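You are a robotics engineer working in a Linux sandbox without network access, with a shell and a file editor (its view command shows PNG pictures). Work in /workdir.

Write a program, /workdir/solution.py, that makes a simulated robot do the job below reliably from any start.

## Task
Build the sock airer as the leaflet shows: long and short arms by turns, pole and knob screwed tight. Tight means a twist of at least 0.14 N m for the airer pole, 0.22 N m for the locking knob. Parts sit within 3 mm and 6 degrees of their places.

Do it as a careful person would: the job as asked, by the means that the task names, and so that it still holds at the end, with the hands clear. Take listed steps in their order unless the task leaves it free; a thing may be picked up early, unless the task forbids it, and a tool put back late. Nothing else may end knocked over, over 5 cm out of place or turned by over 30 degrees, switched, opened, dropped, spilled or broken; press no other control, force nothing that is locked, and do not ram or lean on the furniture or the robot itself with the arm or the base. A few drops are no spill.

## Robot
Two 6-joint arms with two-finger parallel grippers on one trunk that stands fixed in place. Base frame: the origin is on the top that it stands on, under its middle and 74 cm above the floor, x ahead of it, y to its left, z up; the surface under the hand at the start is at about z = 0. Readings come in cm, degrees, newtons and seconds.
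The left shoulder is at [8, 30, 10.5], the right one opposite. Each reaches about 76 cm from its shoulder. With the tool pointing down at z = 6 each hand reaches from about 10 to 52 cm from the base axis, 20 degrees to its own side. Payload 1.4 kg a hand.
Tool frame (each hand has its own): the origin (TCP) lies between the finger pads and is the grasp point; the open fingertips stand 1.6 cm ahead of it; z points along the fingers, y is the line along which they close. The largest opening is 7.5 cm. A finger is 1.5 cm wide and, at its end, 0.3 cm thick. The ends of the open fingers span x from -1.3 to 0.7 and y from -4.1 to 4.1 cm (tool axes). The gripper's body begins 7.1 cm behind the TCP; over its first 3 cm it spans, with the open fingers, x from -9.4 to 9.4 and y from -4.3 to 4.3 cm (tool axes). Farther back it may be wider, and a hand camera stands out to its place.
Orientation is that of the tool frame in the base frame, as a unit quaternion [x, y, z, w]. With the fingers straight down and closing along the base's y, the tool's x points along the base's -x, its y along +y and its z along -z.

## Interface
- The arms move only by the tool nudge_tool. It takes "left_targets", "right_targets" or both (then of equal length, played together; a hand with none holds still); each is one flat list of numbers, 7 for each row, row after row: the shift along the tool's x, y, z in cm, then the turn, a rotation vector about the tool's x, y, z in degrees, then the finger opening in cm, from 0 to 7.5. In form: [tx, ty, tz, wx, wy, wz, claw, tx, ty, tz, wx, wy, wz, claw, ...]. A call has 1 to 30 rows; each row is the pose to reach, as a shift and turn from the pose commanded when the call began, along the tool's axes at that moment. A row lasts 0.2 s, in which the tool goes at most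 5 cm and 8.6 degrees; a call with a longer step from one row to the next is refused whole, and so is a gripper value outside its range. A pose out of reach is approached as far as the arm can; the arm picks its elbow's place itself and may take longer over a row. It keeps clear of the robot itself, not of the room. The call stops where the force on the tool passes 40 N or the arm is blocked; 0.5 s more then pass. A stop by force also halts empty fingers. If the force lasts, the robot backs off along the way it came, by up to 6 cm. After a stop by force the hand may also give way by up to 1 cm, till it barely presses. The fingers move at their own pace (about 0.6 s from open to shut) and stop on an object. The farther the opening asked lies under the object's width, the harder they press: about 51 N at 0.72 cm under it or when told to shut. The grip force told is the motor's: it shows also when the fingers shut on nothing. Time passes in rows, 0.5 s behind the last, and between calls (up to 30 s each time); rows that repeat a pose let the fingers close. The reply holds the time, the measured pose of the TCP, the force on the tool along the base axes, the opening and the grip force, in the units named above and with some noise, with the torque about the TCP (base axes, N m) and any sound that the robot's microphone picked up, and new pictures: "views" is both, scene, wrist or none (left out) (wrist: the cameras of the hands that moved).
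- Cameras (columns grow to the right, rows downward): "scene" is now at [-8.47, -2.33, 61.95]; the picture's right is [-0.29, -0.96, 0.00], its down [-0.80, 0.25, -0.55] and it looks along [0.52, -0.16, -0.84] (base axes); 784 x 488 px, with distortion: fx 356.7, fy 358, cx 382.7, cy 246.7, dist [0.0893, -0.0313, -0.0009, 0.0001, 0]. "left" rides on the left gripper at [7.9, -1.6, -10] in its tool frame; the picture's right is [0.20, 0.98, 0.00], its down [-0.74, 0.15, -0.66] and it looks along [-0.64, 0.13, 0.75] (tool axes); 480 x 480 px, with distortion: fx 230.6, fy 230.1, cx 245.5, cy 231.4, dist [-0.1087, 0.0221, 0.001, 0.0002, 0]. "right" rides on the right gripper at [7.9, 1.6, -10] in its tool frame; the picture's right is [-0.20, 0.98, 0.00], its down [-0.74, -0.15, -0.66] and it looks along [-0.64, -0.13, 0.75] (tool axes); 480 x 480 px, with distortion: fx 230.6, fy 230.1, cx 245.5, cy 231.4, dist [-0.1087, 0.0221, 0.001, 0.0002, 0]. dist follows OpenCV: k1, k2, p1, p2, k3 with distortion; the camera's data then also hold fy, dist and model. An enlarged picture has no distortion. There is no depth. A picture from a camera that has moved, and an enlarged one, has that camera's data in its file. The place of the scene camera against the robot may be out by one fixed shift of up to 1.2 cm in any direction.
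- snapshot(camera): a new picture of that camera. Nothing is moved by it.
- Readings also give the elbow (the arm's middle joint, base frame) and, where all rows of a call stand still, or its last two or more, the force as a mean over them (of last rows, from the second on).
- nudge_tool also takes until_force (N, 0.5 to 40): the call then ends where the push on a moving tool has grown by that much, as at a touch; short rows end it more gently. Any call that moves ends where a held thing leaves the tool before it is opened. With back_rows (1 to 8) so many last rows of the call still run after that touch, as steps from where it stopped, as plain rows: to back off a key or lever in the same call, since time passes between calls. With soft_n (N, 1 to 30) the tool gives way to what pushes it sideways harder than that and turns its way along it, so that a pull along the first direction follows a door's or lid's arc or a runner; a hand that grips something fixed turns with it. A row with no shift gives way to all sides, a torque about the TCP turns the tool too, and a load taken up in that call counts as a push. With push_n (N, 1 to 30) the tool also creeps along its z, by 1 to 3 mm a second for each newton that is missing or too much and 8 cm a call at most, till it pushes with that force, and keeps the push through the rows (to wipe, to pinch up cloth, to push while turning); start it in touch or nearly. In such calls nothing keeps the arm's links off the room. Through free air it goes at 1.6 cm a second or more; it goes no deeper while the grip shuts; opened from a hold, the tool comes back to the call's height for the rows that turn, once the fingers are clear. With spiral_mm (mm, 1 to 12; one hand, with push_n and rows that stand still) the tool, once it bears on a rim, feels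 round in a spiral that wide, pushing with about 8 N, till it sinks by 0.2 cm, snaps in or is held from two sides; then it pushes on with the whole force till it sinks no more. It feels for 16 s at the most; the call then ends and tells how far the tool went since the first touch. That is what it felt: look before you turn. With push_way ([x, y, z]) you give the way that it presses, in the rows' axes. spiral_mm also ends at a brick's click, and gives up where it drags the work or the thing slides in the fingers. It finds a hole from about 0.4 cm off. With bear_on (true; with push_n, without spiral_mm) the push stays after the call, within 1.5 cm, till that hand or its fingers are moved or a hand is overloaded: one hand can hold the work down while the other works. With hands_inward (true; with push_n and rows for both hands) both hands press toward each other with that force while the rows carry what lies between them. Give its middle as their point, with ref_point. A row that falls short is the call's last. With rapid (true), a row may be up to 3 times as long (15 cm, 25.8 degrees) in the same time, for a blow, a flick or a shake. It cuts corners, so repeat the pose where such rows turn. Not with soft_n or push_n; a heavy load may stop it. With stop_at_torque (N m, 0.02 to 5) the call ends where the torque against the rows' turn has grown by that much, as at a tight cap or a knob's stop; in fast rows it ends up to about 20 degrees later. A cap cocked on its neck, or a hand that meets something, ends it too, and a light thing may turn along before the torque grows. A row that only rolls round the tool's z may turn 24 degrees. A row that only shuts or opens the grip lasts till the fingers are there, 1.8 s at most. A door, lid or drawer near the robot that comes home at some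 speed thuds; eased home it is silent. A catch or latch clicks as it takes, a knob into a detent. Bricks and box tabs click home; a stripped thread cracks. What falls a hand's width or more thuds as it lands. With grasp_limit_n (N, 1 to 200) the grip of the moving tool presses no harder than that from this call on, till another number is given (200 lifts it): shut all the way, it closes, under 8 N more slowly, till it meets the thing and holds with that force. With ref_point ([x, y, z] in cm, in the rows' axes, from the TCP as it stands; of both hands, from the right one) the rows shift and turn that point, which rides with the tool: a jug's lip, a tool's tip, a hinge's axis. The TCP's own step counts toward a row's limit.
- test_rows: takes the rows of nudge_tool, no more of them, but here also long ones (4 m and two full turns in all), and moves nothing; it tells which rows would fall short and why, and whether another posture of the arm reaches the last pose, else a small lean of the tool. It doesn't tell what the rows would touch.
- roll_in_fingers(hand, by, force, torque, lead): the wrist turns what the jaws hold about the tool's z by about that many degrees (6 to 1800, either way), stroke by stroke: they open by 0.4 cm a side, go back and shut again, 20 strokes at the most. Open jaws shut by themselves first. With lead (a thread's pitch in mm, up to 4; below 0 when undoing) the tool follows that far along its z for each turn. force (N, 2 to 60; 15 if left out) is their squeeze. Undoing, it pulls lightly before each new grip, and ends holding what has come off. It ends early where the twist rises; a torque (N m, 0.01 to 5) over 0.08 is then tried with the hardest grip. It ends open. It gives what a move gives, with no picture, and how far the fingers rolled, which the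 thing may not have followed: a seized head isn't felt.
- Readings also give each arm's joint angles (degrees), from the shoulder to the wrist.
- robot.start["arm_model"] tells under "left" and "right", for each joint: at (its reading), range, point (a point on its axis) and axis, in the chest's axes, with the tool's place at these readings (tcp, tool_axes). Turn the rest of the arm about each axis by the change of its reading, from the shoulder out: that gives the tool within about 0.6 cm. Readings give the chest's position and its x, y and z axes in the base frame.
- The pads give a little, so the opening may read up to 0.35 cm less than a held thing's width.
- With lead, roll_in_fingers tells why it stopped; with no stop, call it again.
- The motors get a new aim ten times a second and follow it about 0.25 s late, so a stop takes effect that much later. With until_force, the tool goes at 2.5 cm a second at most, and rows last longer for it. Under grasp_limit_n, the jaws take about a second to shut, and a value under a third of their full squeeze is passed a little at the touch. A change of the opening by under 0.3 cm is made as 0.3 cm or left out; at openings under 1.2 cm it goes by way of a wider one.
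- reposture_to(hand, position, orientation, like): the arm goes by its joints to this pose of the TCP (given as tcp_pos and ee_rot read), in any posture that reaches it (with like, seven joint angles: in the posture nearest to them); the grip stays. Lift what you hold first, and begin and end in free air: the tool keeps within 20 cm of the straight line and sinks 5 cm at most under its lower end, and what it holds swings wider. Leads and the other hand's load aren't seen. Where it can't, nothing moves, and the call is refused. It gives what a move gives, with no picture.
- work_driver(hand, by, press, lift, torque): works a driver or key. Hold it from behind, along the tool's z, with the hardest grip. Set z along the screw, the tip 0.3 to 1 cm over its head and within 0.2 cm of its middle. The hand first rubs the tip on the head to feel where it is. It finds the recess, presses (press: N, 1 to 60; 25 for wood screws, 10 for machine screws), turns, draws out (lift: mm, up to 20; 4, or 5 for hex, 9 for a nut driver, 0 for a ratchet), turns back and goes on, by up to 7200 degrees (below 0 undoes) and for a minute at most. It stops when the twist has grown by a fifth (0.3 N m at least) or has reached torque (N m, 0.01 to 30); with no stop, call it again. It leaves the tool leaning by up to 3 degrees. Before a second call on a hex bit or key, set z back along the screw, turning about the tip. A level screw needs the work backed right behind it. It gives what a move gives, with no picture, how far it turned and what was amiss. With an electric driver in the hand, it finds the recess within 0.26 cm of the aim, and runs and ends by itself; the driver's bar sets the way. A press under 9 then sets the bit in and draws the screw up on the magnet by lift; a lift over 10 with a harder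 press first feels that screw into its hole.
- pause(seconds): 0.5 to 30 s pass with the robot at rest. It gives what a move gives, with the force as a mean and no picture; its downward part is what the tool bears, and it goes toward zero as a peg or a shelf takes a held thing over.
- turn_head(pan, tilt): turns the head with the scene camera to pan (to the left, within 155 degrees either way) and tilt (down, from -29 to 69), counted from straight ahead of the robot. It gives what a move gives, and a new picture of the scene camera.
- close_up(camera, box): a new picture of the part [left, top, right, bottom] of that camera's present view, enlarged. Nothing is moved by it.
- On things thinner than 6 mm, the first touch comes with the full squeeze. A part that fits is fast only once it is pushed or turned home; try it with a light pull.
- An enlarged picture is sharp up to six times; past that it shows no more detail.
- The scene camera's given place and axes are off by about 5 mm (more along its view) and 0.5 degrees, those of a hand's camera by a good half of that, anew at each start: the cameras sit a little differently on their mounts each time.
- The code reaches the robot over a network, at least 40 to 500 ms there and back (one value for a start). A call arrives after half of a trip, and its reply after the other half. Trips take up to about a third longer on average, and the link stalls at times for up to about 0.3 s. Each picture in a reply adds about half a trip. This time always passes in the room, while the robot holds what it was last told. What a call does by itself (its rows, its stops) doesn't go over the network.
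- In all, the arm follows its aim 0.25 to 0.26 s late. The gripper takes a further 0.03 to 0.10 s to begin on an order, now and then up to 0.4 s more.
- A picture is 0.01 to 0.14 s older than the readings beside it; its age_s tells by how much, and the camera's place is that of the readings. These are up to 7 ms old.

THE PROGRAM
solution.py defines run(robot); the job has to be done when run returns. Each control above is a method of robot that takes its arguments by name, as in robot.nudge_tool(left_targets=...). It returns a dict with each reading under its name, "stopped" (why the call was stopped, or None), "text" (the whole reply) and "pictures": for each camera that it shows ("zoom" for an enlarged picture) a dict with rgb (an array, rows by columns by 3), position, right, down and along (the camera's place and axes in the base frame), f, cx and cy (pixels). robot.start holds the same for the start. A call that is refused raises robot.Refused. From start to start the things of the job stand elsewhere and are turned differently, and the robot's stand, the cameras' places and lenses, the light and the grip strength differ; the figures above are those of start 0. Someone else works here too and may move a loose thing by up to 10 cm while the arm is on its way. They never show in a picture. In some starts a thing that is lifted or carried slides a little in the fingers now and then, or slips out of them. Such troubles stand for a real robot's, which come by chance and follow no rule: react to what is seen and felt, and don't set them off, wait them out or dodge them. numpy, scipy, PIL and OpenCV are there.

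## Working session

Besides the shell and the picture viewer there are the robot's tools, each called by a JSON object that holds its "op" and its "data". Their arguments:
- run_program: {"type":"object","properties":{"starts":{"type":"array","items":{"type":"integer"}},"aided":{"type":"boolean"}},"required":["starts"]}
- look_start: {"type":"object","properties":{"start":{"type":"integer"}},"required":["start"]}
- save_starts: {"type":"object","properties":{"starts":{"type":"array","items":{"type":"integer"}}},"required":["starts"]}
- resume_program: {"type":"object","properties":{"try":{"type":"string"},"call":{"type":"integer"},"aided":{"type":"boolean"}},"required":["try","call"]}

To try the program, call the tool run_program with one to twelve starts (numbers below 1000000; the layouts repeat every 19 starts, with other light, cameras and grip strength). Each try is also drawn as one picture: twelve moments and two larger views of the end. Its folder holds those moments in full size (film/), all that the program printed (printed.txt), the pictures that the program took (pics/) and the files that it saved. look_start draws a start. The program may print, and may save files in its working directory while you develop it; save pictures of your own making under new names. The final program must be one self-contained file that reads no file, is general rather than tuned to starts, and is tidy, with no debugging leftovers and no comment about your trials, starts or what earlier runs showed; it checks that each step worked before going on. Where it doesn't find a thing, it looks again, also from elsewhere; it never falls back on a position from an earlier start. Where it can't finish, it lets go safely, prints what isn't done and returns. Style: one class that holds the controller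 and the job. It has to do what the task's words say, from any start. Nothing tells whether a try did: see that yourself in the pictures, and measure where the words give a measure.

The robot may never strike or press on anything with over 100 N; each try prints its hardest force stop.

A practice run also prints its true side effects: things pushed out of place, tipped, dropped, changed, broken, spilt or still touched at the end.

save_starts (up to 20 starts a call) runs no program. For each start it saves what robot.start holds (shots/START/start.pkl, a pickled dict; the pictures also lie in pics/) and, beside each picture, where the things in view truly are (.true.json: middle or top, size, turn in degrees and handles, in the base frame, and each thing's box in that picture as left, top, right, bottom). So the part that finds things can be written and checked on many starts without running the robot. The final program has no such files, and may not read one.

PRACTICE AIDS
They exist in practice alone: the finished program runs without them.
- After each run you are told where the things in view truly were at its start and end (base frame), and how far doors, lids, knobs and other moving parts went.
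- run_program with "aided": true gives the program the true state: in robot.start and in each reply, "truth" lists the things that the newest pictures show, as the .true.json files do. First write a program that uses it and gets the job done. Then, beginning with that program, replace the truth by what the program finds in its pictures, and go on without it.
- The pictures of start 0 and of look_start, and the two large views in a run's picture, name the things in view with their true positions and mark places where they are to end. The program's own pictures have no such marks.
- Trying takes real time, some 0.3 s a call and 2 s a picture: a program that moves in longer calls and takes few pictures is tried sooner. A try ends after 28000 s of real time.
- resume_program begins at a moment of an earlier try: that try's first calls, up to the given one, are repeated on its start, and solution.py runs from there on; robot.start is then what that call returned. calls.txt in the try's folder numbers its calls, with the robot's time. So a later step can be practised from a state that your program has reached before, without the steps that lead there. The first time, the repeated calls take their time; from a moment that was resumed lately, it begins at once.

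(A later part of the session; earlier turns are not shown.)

{"op": "run_program", "data": {"starts": [2], "aided": true}}

```text
start 2: the program ran to its end; ended at 5 s after 12 calls; force stops 0; side effects: none; picture: runs/002_start2/film.png
truly, at the start (base frame, cm): airer hub middle [44.3, 13.8, 1.6], turned -62.0 degrees; long airer arm middle [29.4, 17.6, 3.0], turned 0.0 degrees; long airer arm middle [29.4, 13.2, 3.0], turned 0.0 degrees; long airer arm middle [29.4, 8.8, 3.0], turned 0.0 degrees; long airer arm middle [29.4, 4.4, 3.0], turned 0.0 degrees; short airer arm middle [27.6, -40.4, 3.0], turned 0.0 degrees; short airer arm middle [27.6, -44.8, 3.0], turned 0.0 degrees; short airer arm middle [27.6, -49.2, 3.0], turned 0.0 degrees; short airer arm middle [27.6, -53.6, 3.0], turned 0.0 degrees; hub cover middle [39.7, 27.4, 0.7], turned -124.0 degrees; airer pole middle [47.5, -55.5, 10.4], turned -90.0 degrees; locking knob middle [50.9, -43.9, 2.6], turned 172.0 degrees; airer foot middle [33.0, -18.0, 2.3], turned -90.0 degrees
truly, at the end (base frame, cm): airer hub middle [44.3, 13.8, 1.6], turned -62.0 degrees; long airer arm middle [29.4, 17.6, 3.0], turned 0.0 degrees; long airer arm middle [29.4, 13.2, 3.0], turned 0.0 degrees; long airer arm middle [29.4, 8.8, 3.0], turned 0.0 degrees; long airer arm middle [29.4, 4.4, 3.0], turned 0.0 degrees; short airer arm middle [27.6, -40.4, 3.0], turned 0.0 degrees; short airer arm middle [27.6, -44.8, 3.0], turned 0.0 degrees; short airer arm middle [27.6, -49.2, 3.0], turned 0.0 degrees; short airer arm middle [27.6, -53.6, 3.0], turned 0.0 degrees; hub cover middle [39.7, 27.4, 0.7], turned -124.0 degrees; airer pole middle [47.5, -55.5, 10.4], turned -90.0 degrees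; locking knob middle [50.9, -43.9, 2.6], turned 172.0 degrees; airer foot middle [33.0, -18.0, 2.3], turned -90.0 degrees
 3)} 5.79 times; it has an f, cx and cy of its own
leaf4 {'position': array([-6.99, -1.24, 63.5 ]), 'right': array([-0.1359, -0.9907,  0.    ]), 'down': array([-0.7163,  0.0983, -0.6909]), 'along': array([ 0.6845, -0.0939, -0.723 ]), 'f': 2232.9, 'cx': 62.2, 'cy': 469.1, 'age_s': 0.08, 'rgb': (488, 784, 3)} 5.79 times; it has an f, cx and cy of its own
hub {'position': array([-6.99, -1.24, 63.5 ]), 'right': array([-0.1359, -0.9907,  0.    ]), 'down': array([-0.7163,  0.0983, -0.6909]), 'along': array([ 0.6845, -0.0939, -0.723 ]), 'f': 3454.3, 'cx': 1348.9, 'cy': -118.1, 'age_s': 0.092, 'rgb': (488, 784, 3)} 8.96 times; it has an f, cx and cy of its own
cover {'position': array([-6.99, -1.24, 63.5 ]), 'right': array([-0.1359, -0.9907,  0.    ]), 'down': array([-0.7163,  0.0983, -0.6909]), 'along': array([ 0.6845, -0.0939, -0.723 ]), 'f': 3479.5, 'cx': 1964.6, 'cy': -381.7, 'age_s': 0.093, 'rgb': (488, 784, 3)} 9.03 times; it has an f, cx and cy of its own
foot {'position': array([-6.99, -1.24, 63.5 ]), 'right': array([-0.1359, -0.9907,  0.    ]), 'down': array([-0.7163,  0.0983, -0.6909]), 'along': array([ 0.6845, -0.0939, -0.723 ]), 'f': 1905.0, 'cx': 86.5, 'cy': -113.9, 'age_s': 0.091, 'rgb': (488, 784, 3)} 4.94 times; it has an f, cx and cy of its own
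long {'position': array([-6.99, -1.24, 63.5 ]), 'right': array([-0.1359, -0.9907,  0.    ]), 'down': array([-0.7163,  0.0983, -0.6909]), 'along': array([ 0.6845, -0.0939, -0.723 ]), 'f': 1596.6, 'cx': 770.2, 'cy': -176.5, 'age_s': 0.105, 'rgb': (488, 784, 3)} 4.14 times; it has an f, cx and cy of its own
short {'position': array([-6.99, -1.24, 63.5 ]), 'right': array([-0.1359, -0.9907,  0.    ]), 'down': array([-0.7163,  0.0983, -0.6909]), 'along': array([ 0.6845, -0.0939, -0.723 ]), 'f': 2131.2, 'cx': -773.7, 'cy': -151.4, 'age_s': 0.097, 'rgb': (488, 784, 3)} 5.53 times; it has an f, cx and cy of its own
pole {'position': array([-6.99, -1.24, 63.5 ]), 'right': array([-0.1359, -0.9907,  0.    ]), 'down': array([-0.7163,  0.0983, -0.6909]), 'along': array([ 0.6845, -0.0939, -0.723 ]), 'f': 1752.5, 'cx': -632.2, 'cy': 384.3, 'age_s': 0.108, 'rgb': (488, 784, 3)} 4.55 times; it has an f, cx and cy of its own
knob {'position': array([-6.99, -1.24, 63.5 ]), 'right': array([-0.1359, -0.9907,  0.    ]), 'down': array([-0.7163,  0.0983, -0.6909]), 'along': array([ 0.6845, -0.0939, -0.723 ]), 'f': 3178.3, 'cx': -884.7, 'cy': 379.7, 'age_s': 0.092, 'rgb': (488, 784, 3)} 8.25 times; it has an f, cx and cy of its own
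```

```bash
cd /workdir; ls -R runs/002_start2; head -c 2500 runs/002_start2/printed.txt; cat > mont.py <<'E'
import sys,cv2,numpy as np
# usage: mont.py out cols scale files...
out,cols,sc=sys.argv[1],int(sys.argv[2]),float(sys.argv[3])
ims=[]
for f in sys.argv[4:]:
    im=cv2.imread(f)
    im=cv2.resize(im,None,fx=sc,fy=sc,interpolation=cv2.INTER_AREA if sc<1 else cv2.INTER_CUBIC)
    cv2.putText(im,f.split('/')[-1][:-4],(4,14),0,0.5,(0,255,255),1)
    ims.append(im)
h=max(i.shape[0] for i in ims);w=max(i.shape[1] for i in ims)
rows=(len(ims)+cols-1)//cols
M=np.zeros((rows*h,cols*w,3),np.uint8)
for k,i in enumerate(ims): M[k//cols*h:k//cols*h+i.shape[0],k%cols*w:k%cols*w+i.shape[1]]=i
cv2.imwrite(out,M)
E
cd runs/002_start2; F=$(dirname $(find . -name leaf1.png)); cd $F; python3 /workdir/mont.py /workdir/pics/a.png 2 1 leaf1.png leaf2.png leaf3.png leaf4.png;  python3 /workdir/mont.py /workdir/pics/b.png 2 1 hub.png cover.png foot.png long.png short.png pole.png knob.png
```

```text
runs/002_start2:
calls.txt
cover.png
film
film.png
foot.png
hub.png
knob.png
leaf.png
leaf1.png
leaf2.png
leaf3.png
leaf4.png
long.png
pics
pole.png
printed.txt
short.png
solution.py

runs/002_start2/film:
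00_0s.png
01_0s.png
02_0s.png
03_0s.png
04_0s.png
05_0s.png
06_5s.png
07_5s.png
08_5s.png
09_5s.png
10_5s.png
11_5s.png

runs/002_start2/pics:
000_left.json
000_left.png
000_right.json
000_right.png
000_scene.json
000_scene.png
001_zoom.json
001_zoom.png
002_zoom.json
002_zoom.png
003_zoom.json
003_zoom.png
004_zoom.json
004_zoom.png
005_zoom.json
005_zoom.png
006_zoom.json
006_zoom.png
007_zoom.json
007_zoom.png
008_zoom.json
008_zoom.png
009_zoom.json
009_zoom.png
010_zoom.json
010_zoom.png
011_zoom.json
011_zoom.png
012_zoom.json
012_zoom.png
[{'name': 'airer hub', 'centre': [44.3, 13.8, 1.6], 'size': [5.7, 5.7, 3.2], 'yaw': -62.0, 'tilt': 0, 'foot_top_z': [0.0, 3.2]}, {'name': 'long airer arm', 'centre': [29.4, 17.6, 3.0], 'size': [14.2, 0.9, 3.8], 'yaw': 0.0, 'tilt': 0, 'foot_top_z': [1.1, 4.9]}, {'name': 'long airer arm', 'centre': [29.4, 13.2, 3.0], 'size': [14.2, 0.9, 3.8], 'yaw': 0.0, 'tilt': 0, 'foot_top_z': [1.1, 4.9]}, {'name': 'long airer arm', 'centre': [29.4, 8.8, 3.0], 'size': [14.2, 0.9, 3.8], 'yaw': 0.0, 'tilt': 0, 'foot_top_z': [1.1, 4.9]}, {'name': 'long airer arm', 'centre': [29.4, 4.4, 3.0], 'size': [14.2, 0.9, 3.8], 'yaw': 0.0, 'tilt': 0, 'foot_top_z': [1.1, 4.9]}, {'name': 'short airer arm', 'centre': [27.6, -40.4, 3.0], 'size': [10.8, 0.9, 3.8], 'yaw': 0.0, 'tilt': 0, 'foot_top_z': [1.1, 4.9]}, {'name': 'short airer arm', 'centre': [27.6, -44.8, 3.0], 'size': [10.8, 0.9, 3.8], 'yaw': 0.0, 'tilt': 0, 'foot_top_z': [1.1, 4.9]}, {'name': 'short airer arm', 'centre': [27.6, -49.2, 3.0], 'size': [10.8, 0.9, 3.8], 'yaw': 0.0, 'tilt': 0, 'foot_top_z': [1.1, 4.9]}, {'name': 'short airer arm', 'centre': [27.6, -53.6, 3.0], 'size': [10.8, 0.9, 3.8], 'yaw': 0.0, 'tilt': 0, 'foot_top_z': [1.1, 4.9]}, {'name': 'hub cover', 'centre': [39.7, 27.4, 0.7], 'size':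 [5.8, 5.5, 1.3], 'yaw': -124.0, 'tilt': 0, 'foot_top_z': [0.0, 1.3]}, {'name': 'airer pole', 'centre': [47.5, -55.5, 10.4], 'size': [2.5, 2.5, 18.8], 'yaw': -90.0, 'tilt': 0, 'foot_top_z': [1.0, 19.9]}, {'name': 'locking knob', 'centre': [50.9, -43.9, 2.6], 'size': [3.4, 3.4, 3.1], 'yaw': 172.0, 'tilt': 0, 'foot_top_z': [1.0, 4.1]}, {'name': 'airer foot', 'centre': [33.0, -18.0, 2.3], 'size': [17.0, 17.0, 4.6], 'yaw': -90.0, 'tilt': 0, 'foot_top_z': [0.0, 4.6]}]
leaf {'position': array([-6.99, -1.24, 63.5 ]), 'right': array([-0.1359, -0.9907,  0.    ]), 'down': array([-0.7163,  0.0983, -0.6909]), 'along': array([ 0.6845, -0.0939, -0.723 ]), 'f': 1064.2, 'cx': 372.3, 'cy': 438.0, 'age_s': 0.096, 'rgb': (488, 784, 3)} 2.76 times; it has an f, cx and cy of its own
leaf1 {'position': array([-6.99, -1.24, 63.5 ]), 'right': array([-0.1359, -0.9907,  0.    ]), 'down': array([-0.7163,  0.0983, -0.6909]), 'along': array([ 0.6845, -0.0939, -0.723 ]), 'f': 2256.1, 'cx': 639.8, 'cy': 816.0, 'age_s': 0.1, 'rgb': (488, 784, 3)} 5.85 times; it has an f, cx and cy of its own
leaf2 {'position': array([-6.99, -1.24, 63.5 ]), 'right': array([-0.1359, -0.9907,  0.    ]), 'down': array([-0.7163,  0.0983, -0.6909]), 'along': array([ 0.6845, -0.0939, -0
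```

View /workdir/pics/a.png

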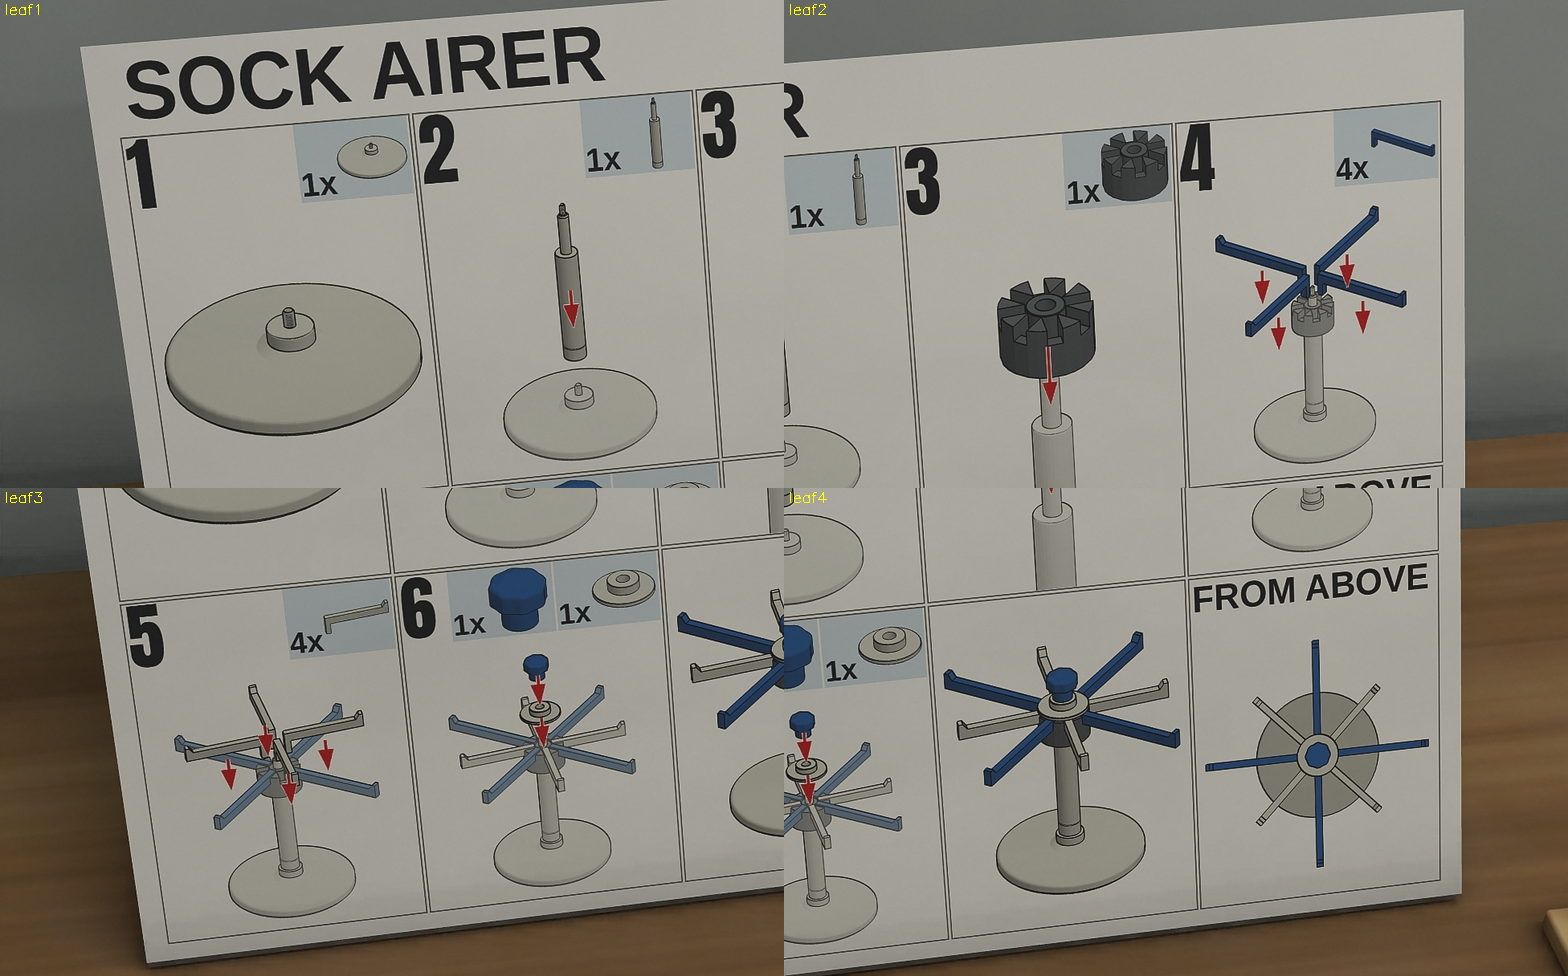

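View /workdir/pics/b.png

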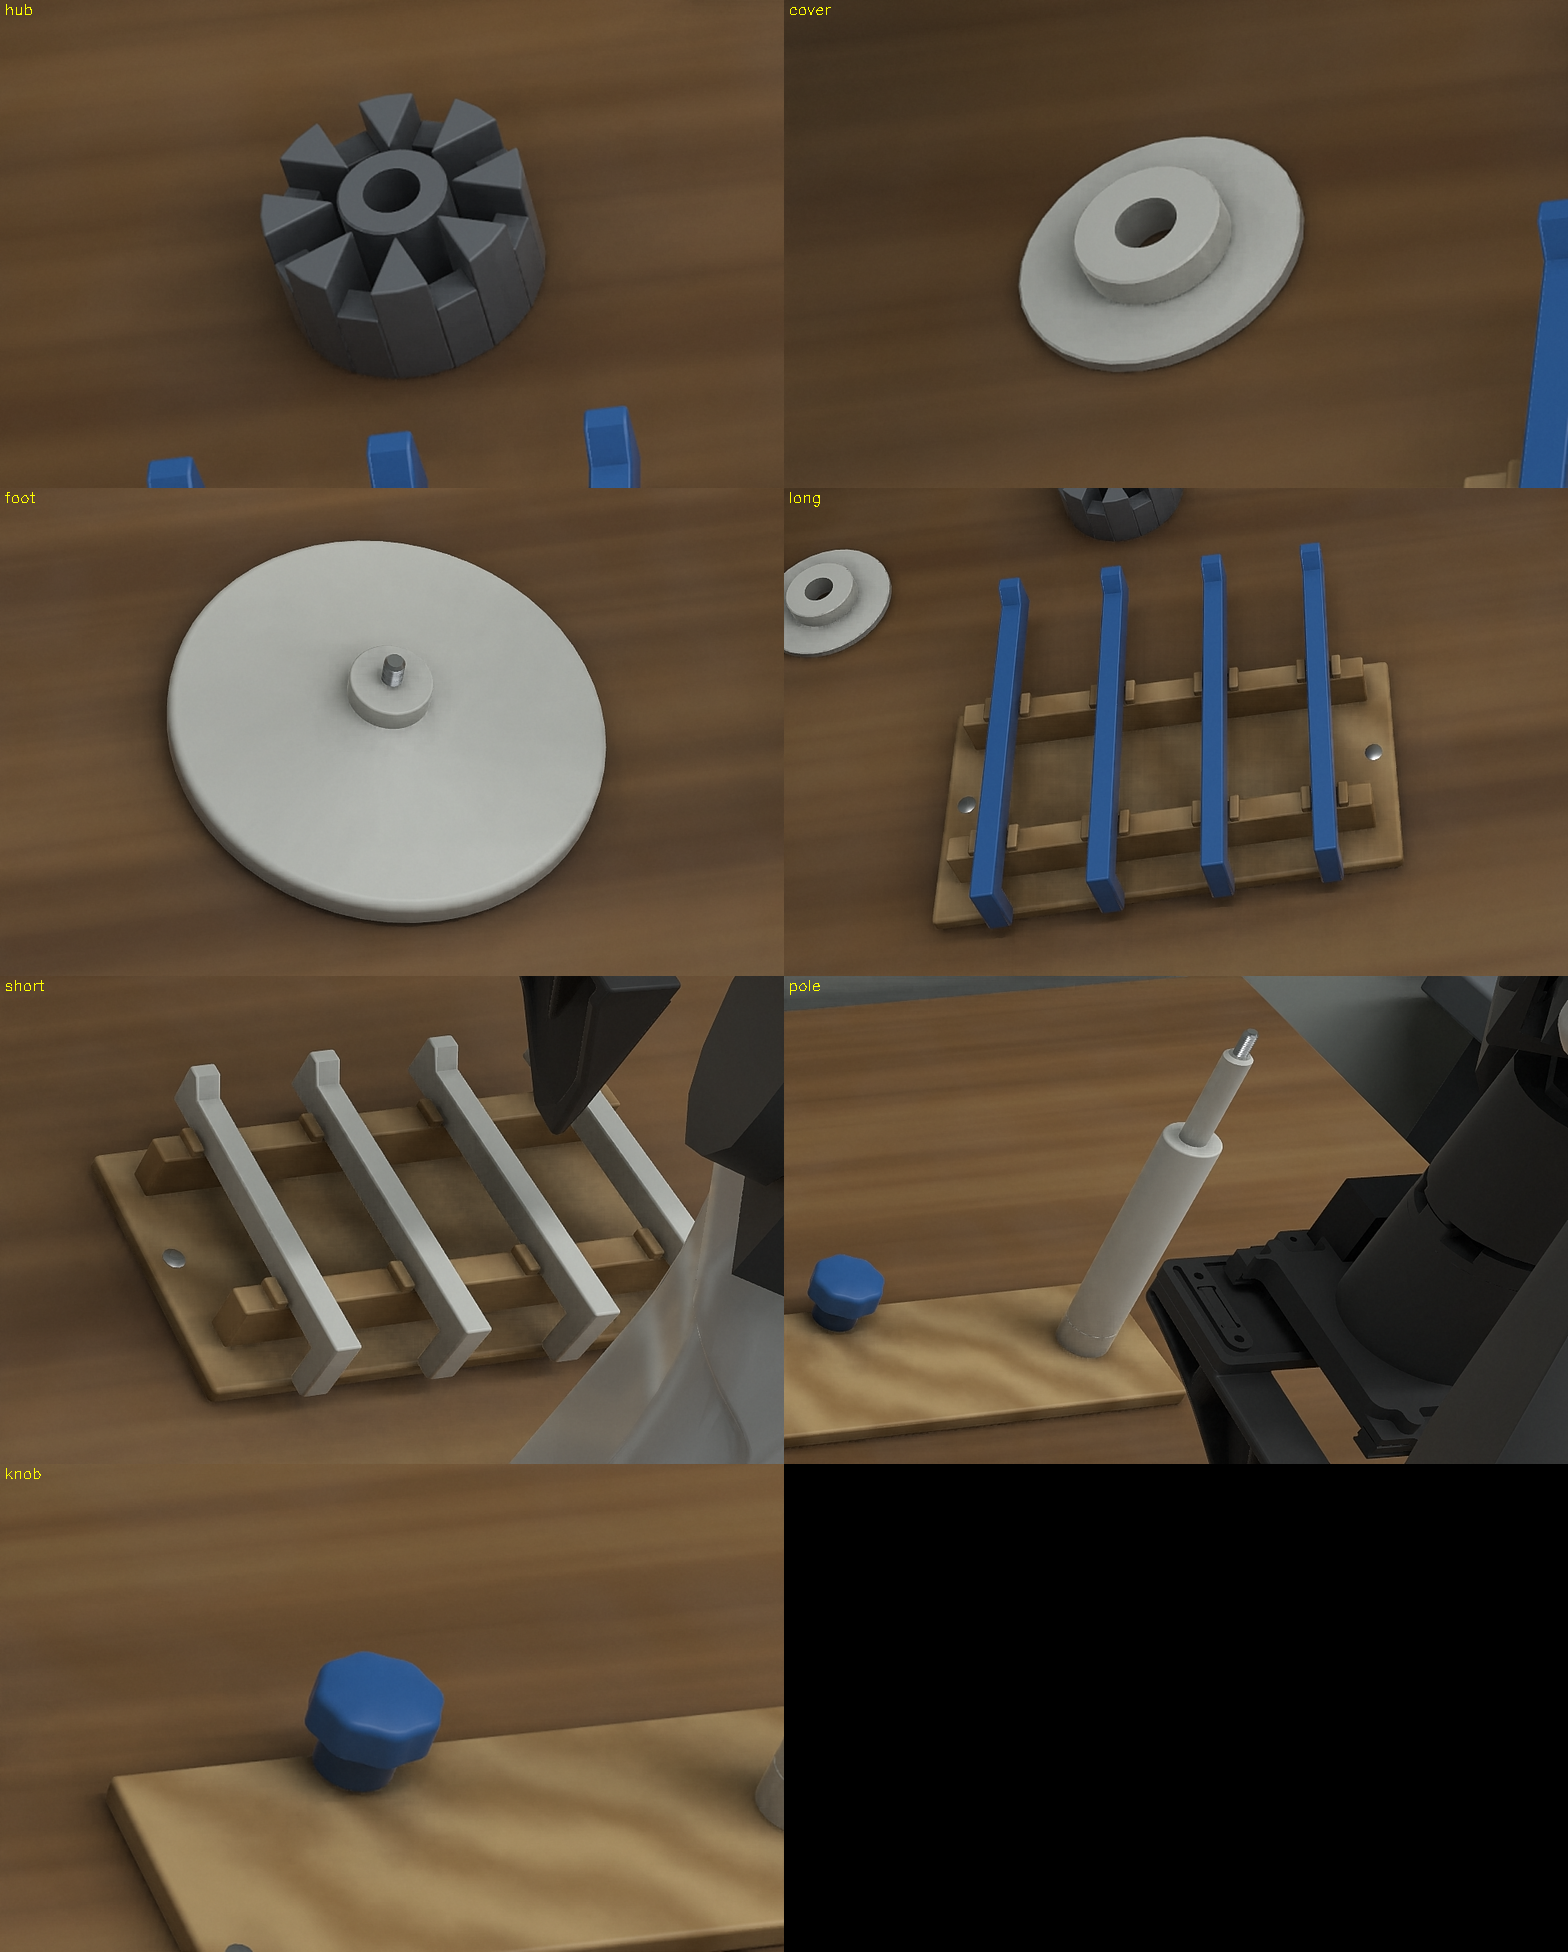

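```bash
cd /workdir; mkdir -p dev; cat > dev/kin.py <<'E'
import numpy as np
from scipy.spatial.transform import Rotation as Rot
def rv(v): return Rot.from_rotvec(v).as_matrix()
def T(R=None,p=None):
    M=np.eye(4)
    if R is not None: M[:3,:3]=R
    if p is not None: M[:3,3]=p
    return M
def Rz(d): return rv([0,0,np.radians(d)])
def Ry(d): return rv([0,np.radians(d),0])
def Rx(d): return rv([np.radians(d),0,0])
DOWN=np.diag([-1.,1,-1])
def tool_R(yaw,tilt): return Rz(yaw)@Ry(-tilt)@DOWN
class Kin:
    J=[0,1,3,4,5,6]
    def __init__(s,m,chest):
        s.at=np.array(m['at'])[s.J]; s.rng=np.array(m['range'])[s.J]
        s.pt=np.array(m['point'])[s.J]+chest; s.ax=np.array(m['axis'])[s.J]
        s.ax/=np.linalg.norm(s.ax,axis=1)[:,None]
        s.T0=T(Rot.from_matrix(np.array(m['tool_axes']).T).as_matrix(),np.array(m['tcp'])+chest)
    def fk(s,q,full=False):
        M=np.eye(4);P=[];A=[]
        for i in range(6):
            P.append(M[:3,:3]@s.pt[i]+M[:3,3]);A.append(M[:3,:3]@s.ax[i])
            R=rv(s.ax[i]*np.radians(q[i]-s.at[i]))
            M=M@T(R,s.pt[i]-R@s.pt[i])
        M=M@s.T0
        if full: return M,np.array(P),np.array(A)
        return M
    def ik(s,G,q=None):
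        q=s.at.copy() if q is None else np.array(q,float)
        for it in range(60):
            M,P,A=s.fk(q,True)
            e=np.r_[G[:3,3]-M[:3,3],20*Rot.from_matrix(G[:3,:3]@M[:3,:3].T).as_rotvec()]
            if np.abs(e).max()<1e-3: break
            J=np.vstack([np.cross(A,M[:3,3]-P).T,20*A.T])
            d=np.degrees(np.linalg.solve(J.T@J+1*np.eye(6),J.T@e))
            q+=d*min(1,15/np.abs(d).max())
            q[2]=max(q[2],14)
        m=min((q-s.rng[:,0]).min(),(s.rng[:,1]-q).min(),q[2]-14)
        return q,(m if np.abs(e).max()<0.05 else -99)
E
cat > dev/reach.py <<'E'
import pickle,sys
from kin import *
s=pickle.load(open('../shots/0/start.pkl','rb'))
K={h:Kin(s['arm_model'][h],np.array(s['chest position'])) for h in('left','right')}
k=K['right']
for foot in [(33,-18),(28,-23),(33,-28)]:
  az=np.degrees(np.arctan2(foot[1]+30,foot[0]-6))
  for z,rho in [(8,0),(15,0),(22.5,0),(25,0),(18.5,5),(22,5)]:
    out=[]
    for tilt in (0,15,20,25,30,40):
        ok=[]
        for yaw in range(-120,121,10):
            p=np.r_[foot,z]+Rz(az+yaw)@[rho,0,0]
            q,m=k.ik(T(tool_R(az+yaw,tilt),p),[az,10,90,70,90,0])
            if m>2: ok.append(yaw)
        out.append(f'{tilt}:[{ok[0]},{ok[-1]}]' if ok else f'{tilt}:-')
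    print(foot,z,rho,*out)
E
cd dev; time python3 reach.py
```

```text
(33, -18) 8 0 0:[-120,120] 15:[-110,110] 20:[-110,110] 25:[-100,100] 30:[-100,100] 40:[-90,90]
(33, -18) 15 0 0:[-120,120] 15:[-100,100] 20:[-90,90] 25:[-90,90] 30:[-80,80] 40:[-80,80]
(33, -18) 22.5 0 0:- 15:[-20,20] 20:[-40,40] 25:[-50,50] 30:[-50,50] 40:[-60,60]
(33, -18) 25 0 0:- 15:- 20:[-10,10] 25:[-30,30] 30:[-40,40] 40:[-50,50]
(33, -18) 18.5 5 0:- 15:[-80,80] 20:[-80,80] 25:[-80,80] 30:[-80,80] 40:[-80,80]
(33, -18) 22 5 0:- 15:- 20:[-50,50] 25:[-60,60] 30:[-70,70] 40:[-70,70]
(28, -23) 8 0 0:[-120,120] 15:[-110,110] 20:[-110,110] 25:[-100,100] 30:[-100,100] 40:[-90,90]
(28, -23) 15 0 0:[-120,120] 15:[-100,100] 20:[-90,90] 25:[-90,90] 30:[-80,80] 40:[-80,80]
(28, -23) 22.5 0 0:- 15:[-10,10] 20:[-40,40] 25:[-50,50] 30:[-50,50] 40:[-50,50]
(28, -23) 25 0 0:- 15:- 20:- 25:[-30,30] 30:[-40,40] 40:[-50,50]
(28, -23) 18.5 5 0:- 15:[-80,80] 20:[-80,80] 25:[-80,80] 30:[-80,80] 40:[-80,80]
(28, -23) 22 5 0:- 15:[-40,40] 20:[-50,50] 25:[-60,60] 30:[-70,70] 40:[-70,70]
(33, -28) 8 0 0:[-120,120] 15:[-110,110] 20:[-110,110] 25:[-100,100] 30:[-100,100] 40:[-90,90]
(33, -28) 15 0 0:[-120,120] 15:[-100,100] 20:[-90,90] 25:[-90,90] 30:[-80,80] 40:[-80,80]
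(33, -28) 22.5 0 0:- 15:[-20,20] 20:[-40,40] 25:[-50,50] 30:[-50,50] 40:[-60,60]
(33, -28) 25 0 0:- 15:- 20:[-10,10] 25:[-30,30] 30:[-40,40] 40:[-50,50]
(33, -28) 18.5 5 0:- 15:[-80,80] 20:[-80,80] 25:[-80,80] 30:[-80,80] 40:[-80,80]
(33, -28) 22 5 0:- 15:[-30,30] 20:[-50,50] 25:[-60,60] 30:[-70,70] 40:[-70,70]
real	0m3.390s
user	0m3.469s
sys	0m0.052s
```

```bash
cd /workdir; cat > solution.py <<'E'
import numpy as np, cv2, os, sys, pickle
from scipy.spatial.transform import Rotation as Rot
def run(robot):
    print(os.getcwd(), os.path.exists('/workdir/dev/kin.py'))
    def show(tag,r,h='right'):
        print(tag,r['time_s'],r[h+'_tcp_pos'],np.round(np.degrees((Rot.from_quat(r[h+'_ee_rot'])*Rot.from_quat([0,1,0,0]).inv()).as_rotvec()),2),r[h+'_contact_force'],r[h+'_joint angles'],r['stopped'])
    show('start',robot.start)
    r=robot.test_rows(right_targets=[0,0,-10,0,0,0,7.5]); print(r)
    R=Rot.from_euler('y',-25,degrees=True)*Rot.from_quat([0,1,0,0])
    r=robot.reposture_to(hand='right',position=[33,-28,20],orientation=list(R.as_quat())); print(r['text'])
    show('rep',r)
    r=robot.pause(seconds=1); show('pause',r)
    def step(d,tag):
        t=R.inv().apply(d)
        r=robot.nudge_tool(right_targets=list(t)+[0,0,0,7.5]); show(tag,r); return r
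    for ax in range(3):
        for sg in (1,-1):
            for i in range(8):
                d=np.zeros(3); d[ax]=0.1*sg*(1 if i<6 else 2); r=step(d,f'{ax} {d[ax]}')
    print(r['text'])
E
```

```text
(no output)
```

{"op": "run_program", "data": {"starts": [2]}}

```text
start 2: the program ran to its end; ended at 50 s after 51 calls; force stops 0; side effects: none; picture: runs/003_start2/film.png
truly, at the start (base frame, cm): airer hub middle [44.3, 13.8, 1.6], turned -62.0 degrees; long airer arm middle [29.4, 17.6, 3.0], turned 0.0 degrees; long airer arm middle [29.4, 13.2, 3.0], turned 0.0 degrees; long airer arm middle [29.4, 8.8, 3.0], turned 0.0 degrees; long airer arm middle [29.4, 4.4, 3.0], turned 0.0 degrees; short airer arm middle [27.6, -40.4, 3.0], turned 0.0 degrees; short airer arm middle [27.6, -44.8, 3.0], turned 0.0 degrees; short airer arm middle [27.6, -49.2, 3.0], turned 0.0 degrees; short airer arm middle [27.6, -53.6, 3.0], turned 0.0 degrees; hub cover middle [39.7, 27.4, 0.7], turned -124.0 degrees; airer pole middle [47.5, -55.5, 10.4], turned -90.0 degrees; locking knob middle [50.9, -43.9, 2.6], turned 172.0 degrees; airer foot middle [33.0, -18.0, 2.3], turned -90.0 degrees
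truly, at the end (base frame, cm): airer hub middle [44.3, 13.8, 1.6], turned -62.0 degrees; long airer arm middle [29.4, 17.6, 3.0], turned 0.0 degrees; long airer arm middle [29.4, 13.2, 3.0], turned 0.0 degrees; long airer arm middle [29.4, 8.8, 3.0], turned 0.0 degrees; long airer arm middle [29.4, 4.4, 3.0], turned 0.0 degrees; short airer arm middle [27.6, -40.4, 3.0], turned 0.0 degrees; short airer arm middle [27.6, -44.8, 3.0], turned 0.0 degrees; short airer arm middle [27.6, -49.2, 3.0], turned 0.0 degrees; short airer arm middle [27.6, -53.6, 3.0], turned 0.0 degrees; hub cover middle [39.7, 27.4, 0.7], turned -124.0 degrees; airer pole middle [47.5, -55.5, 10.4], turned -90.0 degrees; locking knob middle [50.9, -43.9, 2.6], turned 172.0 degrees; airer foot middle [33.0, -18.0, 2.3], turned -90.0 degrees; leaflet middle [62.3, -13.0, 13.3], turned -89.0 degrees
97.7, 68.4, 92.4, 4.6] None
2 0.1 37.1 [33.1, -28.02, 20.36] [ -0.23 -25.18  -0.12] [-2.0, 1.1, -4.2] [4.9, -11.2, 0.0, 97.5, 68.6, 92.4, 4.5] None
2 0.1 38.0 [33.1, -28.02, 20.36] [ -0.23 -25.18  -0.12] [-2.1, 1.1, -3.0] [4.9, -11.2, 0.0, 97.5, 68.6, 92.4, 4.5] None
2 0.1 39.1 [33.07, -28.02, 20.52] [ -0.23 -25.18  -0.12] [-2.0, 0.2, -3.0] [4.9, -11.1, 0.0, 97.0, 69.0, 92.3, 4.5] None
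2 0.1 40.1 [33.07, -28.02, 20.52] [ -0.23 -25.18  -0.12] [-2.9, 0.7, -3.3] [4.9, -11.1, 0.0, 97.0, 69.0, 92.3, 4.5] None
2 0.2 41.0 [33.04, -28.06, 20.78] [ -0.23 -25.18  -0.12] [-2.9, 1.2, -4.2] [4.8, -11.0, 0.0, 96.3, 69.6, 92.3, 4.5] None
2 0.2 42.0 [33.04, -28.08, 21.0] [ -0.23 -25.18  -0.23] [-2.3, 0.9, -3.6] [4.8, -10.9, 0.0, 95.7, 70.1, 92.3, 4.5] None
2 -0.1 43.0 [33.05, -28.02, 21.0] [ -0.23 -25.18   0.  ] [-1.4, -0.4, 1.1] [4.9, -10.9, 0.0, 95.7, 70.1, 92.3, 4.5] None
2 -0.1 43.9 [32.98, -28.05, 20.84] [ -0.23 -24.96  -0.12] [0.7, 0.4, 1.3] [4.8, -10.9, 0.0, 96.0, 70.0, 92.3, 4.5] None
2 -0.1 44.8 [32.96, -28.02, 20.8] [ -0.35 -24.96  -0.12] [-0.2, 0.3, 2.2] [4.9, -10.9, 0.0, 96.1, 70.0, 92.3, 4.5] None
2 -0.1 45.8 [32.95, -28.07, 20.63] [ -0.35 -24.71  -0.12] [0.6, 0.2, 2.0] [4.8, -10.9, 0.0, 96.4, 69.9, 92.3, 4.4] None
2 -0.1 46.8 [32.94, -28.05, 20.5] [ -0.35 -24.6   -0.12] [2.2, -0.3, 3.1] [4.8, -10.9, 0.0, 96.8, 69.6, 92.3, 4.3] None
2 -0.1 47.8 [32.92, -28.05, 20.35] [ -0.23 -24.49   0.  ] [3.0, 1.2, 2.0] [4.8, -10.9, 0.0, 97.1, 69.4, 92.2, 4.3] None
2 -0.2 48.8 [32.92, -28.06, 20.18] [ -0.23 -24.49  -0.12] [2.1, 1.3, 2.7] [4.8, -11.0, 0.0, 97.6, 69.0, 92.2, 4.3] None
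2 -0.2 49.8 [32.93, -28.08, 19.99] [ -0.23 -24.49   0.  ] [3.6, 0.2, 2.9] [4.7, -11.2, 0.0, 98.2, 68.5, 92.2, 4.3] None
time_s: 49.8
left_tcp_pos: [39.89, 29.73, 11.95]
left_ee_rot: [-0.002, 1.0, -0.003, 0.003]
left_contact_force: [-0.6, -0.7, -0.4]
left_wrist_torque: [0.01, -0.04, 0.01]
left_opening: 7.51
left_grip_force: 0.1
left_joint angles: [0.2, 24.6, 0.0, 75.8, 79.3, 89.7, 0.5]
left_elbow: [19.0, 29.89, 34.52]
right_tcp_pos: [32.93, -28.08, 19.99]
right_ee_rot: [0.0, 0.977, -0.002, 0.212]
right_contact_force: [3.6, 0.2, 2.9]
right_wrist_torque: [-0.02, 0.09, -0.04]
right_opening: 7.51
right_grip_force: 0.2
right_joint angles: [4.7, -11.2, 0.0, 98.2, 68.5, 92.2, 4.3]
right_elbow: [2.89, -30.29, 36.38]
right joints allow a turn about the tool's z of: [120.0, -130.0]
chest position: [0.0, 0.0, 10.5]
chest axes: [[1.0, 0.0, 0.0], [0.0, 1.0, 0.0], [0.0, 0.0, 1.0]]
head pan, tilt: [-7.8, 46.3]
```

```bash
cd /workdir; head -60 runs/003_start2/printed.txt | cut -c1-260 | head -56; head -5 runs/003_start2/calls.txt
```

```text
/workdir/runs/003_start2 True
start 0.0 [25.06, -48.5, 13.17] [-0.46  0.11 -0.34] [1.1, -1.8, 0.6] [-38.1, 5.7, 0.0, 97.1, 77.0, 90.4, -37.8] None
{'stopped': None, 'text': 'right hand would fall short: row 1 (row 1: joint 4 at its end (1 is at the shoulder); short by 5.4 cm and 0.0 degrees; no clear posture reaches the last pose from here; it does with the tool turned by [-11.0, -11.0, 0.0] degrees abou
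time_s: 1.6
left_tcp_pos: [39.89, 29.73, 11.95]
left_ee_rot: [-0.002, 1.0, -0.003, 0.003]
left_contact_force: [-0.3, -0.5, -1.0]
left_wrist_torque: [0.01, -0.01, -0.02]
left_opening: 7.51
left_grip_force: 0.0
left_joint angles: [0.2, 24.6, 0.0, 75.8, 79.3, 89.7, 0.5]
left_elbow: [19.0, 29.89, 34.52]
right_tcp_pos: [33.05, -27.98, 19.95]
right_ee_rot: [-0.003, 0.977, 0.0, 0.214]
right_contact_force: [0.8, -1.2, -0.7]
right_wrist_torque: [0.05, 0.01, 0.07]
right_opening: 7.51
right_grip_force: 0.1
right_joint angles: [4.8, -11.1, 0.0, 98.3, 68.1, 91.9, 4.0]
right_elbow: [2.91, -30.29, 36.42]
chest position: [0.0, 0.0, 10.5]
chest axes: [[1.0, 0.0, 0.0], [0.0, 1.0, 0.0], [0.0, 0.0, 1.0]]
head pan, tilt: [-7.8, 46.3]
rep 1.6 [33.05, -27.98, 19.95] [  0.   -24.71   0.35] [0.8, -1.2, -0.7] [4.8, -11.1, 0.0, 98.3, 68.1, 91.9, 4.0] None
pause 3.3 [33.05, -27.96, 19.96] [  0.   -24.82   0.35] [0.7, -0.2, -1.3] [4.9, -11.1, 0.0, 98.3, 68.1, 91.9, 4.0] None
0 0.1 4.3 [33.08, -27.96, 20.0] [  0.12 -24.82   0.35] [-1.1, -0.3, -1.9] [4.8, -11.1, 0.0, 98.2, 68.2, 91.9, 4.0] None
0 0.1 5.2 [33.14, -27.97, 19.97] [  0.   -24.82   0.35] [-1.2, 1.0, -3.3] [4.8, -11.0, 0.0, 98.1, 68.2, 91.9, 4.0] None
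0 0.1 6.2 [33.35, -27.93, 20.07] [  0.   -24.96   0.35] [-3.8, -0.4, -3.4] [4.9, -10.6, 0.0, 97.6, 68.2, 92.0, 4.1] None
0 0.1 7.2 [33.35, -27.93, 20.07] [  0.   -24.96   0.35] [-1.8, -0.1, -3.8] [4.9, -10.6, 0.0, 97.6, 68.2, 92.0, 4.1] None
0 0.1 8.2 [33.39, -27.98, 20.06] [  0.   -24.96   0.23] [-3.1, 0.6, -2.8] [4.8, -10.4, 0.0, 97.4, 68.2, 92.0, 4.1] None
0 0.1 9.1 [33.54, -27.98, 20.04] [  0.   -24.71   0.12] [-0.7, -0.9, -2.0] [4.7, -10.0, 0.0, 97.2, 68.2, 92.0, 4.1] None
0 0.2 10.1 [33.67, -27.96, 19.98] [  0.   -24.6    0.23] [-3.4, -0.1, -3.3] [4.8, -9.7, 0.0, 97.0, 68.2, 92.0, 4.1] None
0 0.2 11.0 [33.83, -27.92, 20.04] [  0.   -24.6    0.23] [-2.4, 0.2, -3.1] [4.8, -9.3, 0.0, 96.6, 68.2, 92.0, 4.1] None
0 -0.1 12.0 [33.83, -27.92, 20.04] [  0.   -24.6    0.23] [-2.3, -0.6, -2.4] [4.8, -9.3, 0.0, 96.6, 68.2, 92.0, 4.1] None
0 -0.1 13.0 [33.78, -27.95, 20.01] [  0.   -24.6    0.12] [2.1, 0.6, 2.4] [4.8, -9.4, 0.0, 96.7, 68.2, 92.0, 4.1] None
0 -0.1 13.9 [33.78, -27.95, 20.01] [  0.   -24.6    0.12] [2.1, -0.2, 2.2] [4.8, -9.4, 0.0, 96.7, 68.2, 92.0, 4.1] None
0 -0.1 14.9 [33.62, -27.9, 19.98] [  0.   -24.6    0.23] [-1.5, -0.3, -3.8] [4.9, -9.7, 0.0, 97.0, 68.2, 92.0, 4.2] None
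0 -0.1 15.8 [33.61, -27.94, 20.0] [  0.   -24.6    0.23] [0.5, 0.5, -0.8] [4.8, -9.8, 0.0, 97.0, 68.2, 92.0, 4.1] None
0 -0.1 16.7 [33.49, -27.99, 20.01] [  0.   -24.71   0.12] [3.1, 0.4, 1.8] [4.8, -10.1, 0.0, 97.3, 68.2, 92.0, 4.1] None
0 -0.2 17.9 [33.34, -27.97, 20.06] [ -0.12 -24.82   0.12] [3.4, 0.4, 1.9] [4.8, -10.5, 0.0, 97.6, 68.2, 92.0, 4.1] None
0 -0.2 18.8 [33.22, -28.0, 20.07] [ -0.12 -24.96   0.23] [3.1, 0.2, 2.0] [4.8, -10.9, 0.0, 97.9, 68.2, 92.0, 4.1] None
1 0.1 19.8 [33.11, -27.93, 19.98] [  0.   -24.82   0.23] [2.7, 0.2, 2.6] [5.0, -11.1, 0.0, 98.2, 68.1, 92.1, 4.2] None
1 0.1 20.7 [33.1, -27.88, 20.0] [  0.   -24.96   0.23] [3.4, 0.4, 2.5] [5.1, -11.1, 0.0, 98.2, 68.1, 92.1, 4.4] None
1 0.1 21.7 [33.05, -27.72, 20.01] [  0.   -24.96   0.35] [2.7, -0.9, 1.0] [5.5, -11.1, 0.0, 98.2, 68.1, 92.3, 4.6] None
1 0.1 22.7 [33.07, -27.65, 19.99] [ -0.12 -24.96   0.35] [1.4, -0.8, 1.4] [5.7, -11.1, 0.0, 98.2, 68.1, 92.4, 4.8] None
1 0.1 23.6 [33.06, -27.5, 20.02] [  0.   -24.96   0.35] [1.1, -1.0, 0.3] [6.0, -11.1, 0.0, 98.2, 68.1, 92.5, 5.1] None
1 0.1 24.6 [33.06, -27.34, 20.02] [  0.   -24.96   0.35] [1.3, 0.0, -0.4] [6.3, -11.1, 0.0, 98.2, 68.1, 92.6, 5.4] None
1 0.2 25.5 [33.01, -27.19, 19.91] [  0.   -24.82   0.35] [2.5, -0.5, 1.5] [6.7, -11.1, 0.0, 98.3, 68.1, 92.8, 5.8] None
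1 0.2 26.5 [32.96, -26.94, 19.9] [  0.   -24.82   0.23] [2.3, -0.2, 2.8] [7.3, -11.1, 0.0, 98.4, 68.1, 93.0, 6.3] None
1 -0.1 27.4 [32.98, -27.05, 19.96] [  0.   -24.82   0.23] [0.0, -0.1, -0.7] [7.0, -11.1, 0.0, 98.3, 68.2, 93.0, 6.3] None
1 -0.1 28.4 [33.04, -27.21, 20.02] [ -0.12 -24.96  -0.12] [0.1, 0.9, -0.9] [6.7, -11.1, 0.0, 98.1, 68.2, 92.9, 6.1] None
1 -0.1 29.3 [32.99, -27.3, 20.06] [ -0.12 -24.96  -0.12] [2.7, 1.1, 2.2] [6.5, -11.2, 0.0, 98.2, 68.2, 92.9, 6.0] None
1 -0.1 30.3 [33.0, -27.4, 20.05] [ -0.12 -24.96  -0.12] [-0.9, 0.9, -0.4] [6.3, -11.2, 0.0, 98.2, 68.2, 92.9, 5.8] None
1 -0.1 31.3 [33.03, -27.52, 20.02] [ -0.23 -24.82  -0.23] [-0.7, 0.9, -0.4] [6.0, -11.2, 0.0, 98.2, 68.2, 92.8, 5.6] None
1 -0.1 32.2 [33.05, -27.64, 20.03] [ -0.23 -24.82  -0.23] [-0.6, 0.8, -1.1] [5.7, -11.2, 0.0, 98.2, 68.2, 92.7, 5.4] None
1 -0.2 33.2 [33.01, -27.81, 20.04] [ -0.23 -24.96  -0.23] [2.5, 1.0, 2.2] [5.4, -11.3, 0.0, 98.2, 68.2, 92.5, 5.0] None
1 0.1 s test_rows
2 1.6 s reposture_to
3 3.3 s pause
4 4.3 s nudge_tool
5 5.2 s nudge_tool
```

```bash
cd /workdir; cat > dev/rec.py <<'E'
"""development only: record replies / replay them"""
import pickle,os,cv2,numpy as np,copy
class Refused(Exception): pass
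def strip(r):
    r=dict(r)
    if 'pictures' in r: r['pictures']={c:{k:v for k,v in p.items() if k!='rgb'} for c,p in r['pictures'].items()}
    return r
class Rec:
    """wraps the robot; log entries: (name,kw,reply|exception text,picture files)"""
    def __init__(s,robot,replay=None,upto=0):
        s.robot=robot; s.Refused=robot.Refused if robot else Refused
        s.old=load(replay) if replay else None; s.upto=upto; s.n=0
        s.f=open('log.pkl','wb') if robot else None
        if s.old: s.start=fill(s.old[0]); s.put(s.old[0])
        else: s.start=robot.start; s.put(s.entry('start',{},robot.start))
    def entry(s,name,kw,r):
        files={}
        for c,p in (r.get('pictures') or {}).items():
            os.makedirs('img',exist_ok=True)
            files[c]=os.path.abspath(f'img/{s.n:04d}_{c}.png'); cv2.imwrite(files[c],p['rgb'][:,:,::-1],[cv2.IMWRITE_PNG_COMPRESSION,1])
        return (name,kw,strip(r),files)
    def put(s,e):
        if s.f: pickle.dump(e,s.f); s.f.flush()
    def __getattr__(s,name):
        def call(**kw):
            s.n+=1
            if s.old and s.n<=s.upto:
                if s.n>=len(s.old): raise SystemExit('log ends')
                e=s.old[s.n]
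                if e[0]!=name: raise SystemExit(f'replay diverges at {s.n}: {name} vs {e[0]}')
                s.put(e)
                if isinstance(e[2],str): raise s.Refused(e[2])
                return fill(e)
            if s.robot is None: raise SystemExit('replay done')
            try: r=getattr(s.robot,name)(**kw)
            except s.Refused as x:
                s.put((name,kw,str(x),{})); raise
            s.put(s.entry(name,kw,r)); return r
        return call
def load(run):
    import glob
    d=glob.glob(f'/workdir/runs/{int(run):03d}_*')[0]
    L=[]
    with open(d+'/log.pkl','rb') as f:
        while True:
            try: L.append(pickle.load(f))
            except EOFError: return L
def fill(e):
    r=copy.deepcopy(e[2])
    for c,f in e[3].items(): r['pictures'][c]['rgb']=cv2.imread(f)[:,:,::-1].copy()
    return r
E
cat > dev/ex.py <<'E'
import numpy as np,cv2
from kin import *
def proj(p,X):
    X=np.atleast_2d(X)-p['position']; c=np.stack([X@p['right'],X@p['down'],X@p['along']],1)
    x,y=c[:,0]/c[:,2],c[:,1]/c[:,2]
    if 'dist' in p:
        k1,k2,p1,p2,k3=p['dist']; r2=x*x+y*y; g=1+k1*r2+k2*r2*r2
        x,y=x*g+2*p1*x*y+p2*(r2+2*x*x),y*g+p1*(r2+2*y*y)+2*p2*x*y
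    return np.stack([p['f']*x+p['cx'],p.get('fy',p['f'])*y+p['cy']],1)
class Ex:
    def __init__(s,robot):
        s.r=robot; s.last=robot.start; s.pic=dict(robot.start['pictures'])
    def go(s,h,p,yaw,tilt):
        r=s.r.reposture_to(hand=h,position=[float(x) for x in p],orientation=list(Rot.from_matrix(tool_R(yaw,tilt)).as_quat()))
        s.last=r; print('go',h,p,yaw,tilt,'->',r[h+'_tcp_pos'],r['stopped']); return r
    def snap(s,c):
        r=s.r.snapshot(camera=c); s.pic[c]=r['pictures'][c]; return r
    def zoom(s,c,X,rad):
        p=s.pic[c]; u=proj(p,X)[0]; d=np.linalg.norm(np.array(X)-p['position']); h=p['f']*rad/d
        H,W=p['rgb'].shape[:2]
        box=[max(0,u[0]-h),max(0,u[1]-h),min(W,u[0]+h),min(H,u[1]+h)]
        return s.r.close_up(camera=c,box=[int(round(b)) for b in box])
E
cat > solution.py <<'E'
import sys; sys.path.insert(0,'/workdir/dev')
from rec import Rec
from ex import *
def run(robot):
    robot=Rec(robot); e=Ex(robot)
    hub=np.array([44.3,13.8,1.6]); cov=np.array([39.7,27.4,0.7])
    def view(h,X,yaw,tilt,off,rad):
        e.go(h,np.array(X)+off,yaw,tilt); robot.pause(seconds=0.5); e.snap(h); e.zoom(h,X,rad)
    e.go('right',[33,-40,22],0,30)
    view('left',hub,-20,-15,[5,-2,5],4.5)
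    view('left',hub,-20,20,[0,0,6],4.5)
    view('left',hub,-70,0,[0,-3,6],4.5)
    view('left',cov,0,-10,[5,0,5],4.5)
    view('left',cov,0,35,[-3,0,4],4.5)
    view('left',[29.4,17.6,3],-80,35,[0,5,4],9)
    e.zoom('left',[23.5,17.6,3],3); e.zoom('left',[35.5,17.6,3],3)
    e.zoom('scene',[29.4,22.6,10],12)
    e.go('left',[30,25,15],0,20)
    view('right',[33,-18,3],24,35,[-2,-1,6],3.5)
    e.zoom('scene',[31,-19,14],12)
    e.go('right',[33,-40,15],-30,40)
    view('right',[47.5,-55.5,17],-30,45,[-4,2.3,-1],5)
    e.zoom('right',[47.5,-55.5,4],4)
    view('right',[50.9,-43.9,2.6],-15,40,[-3,1,3],3.5)
E
```

```text
(no output)
```

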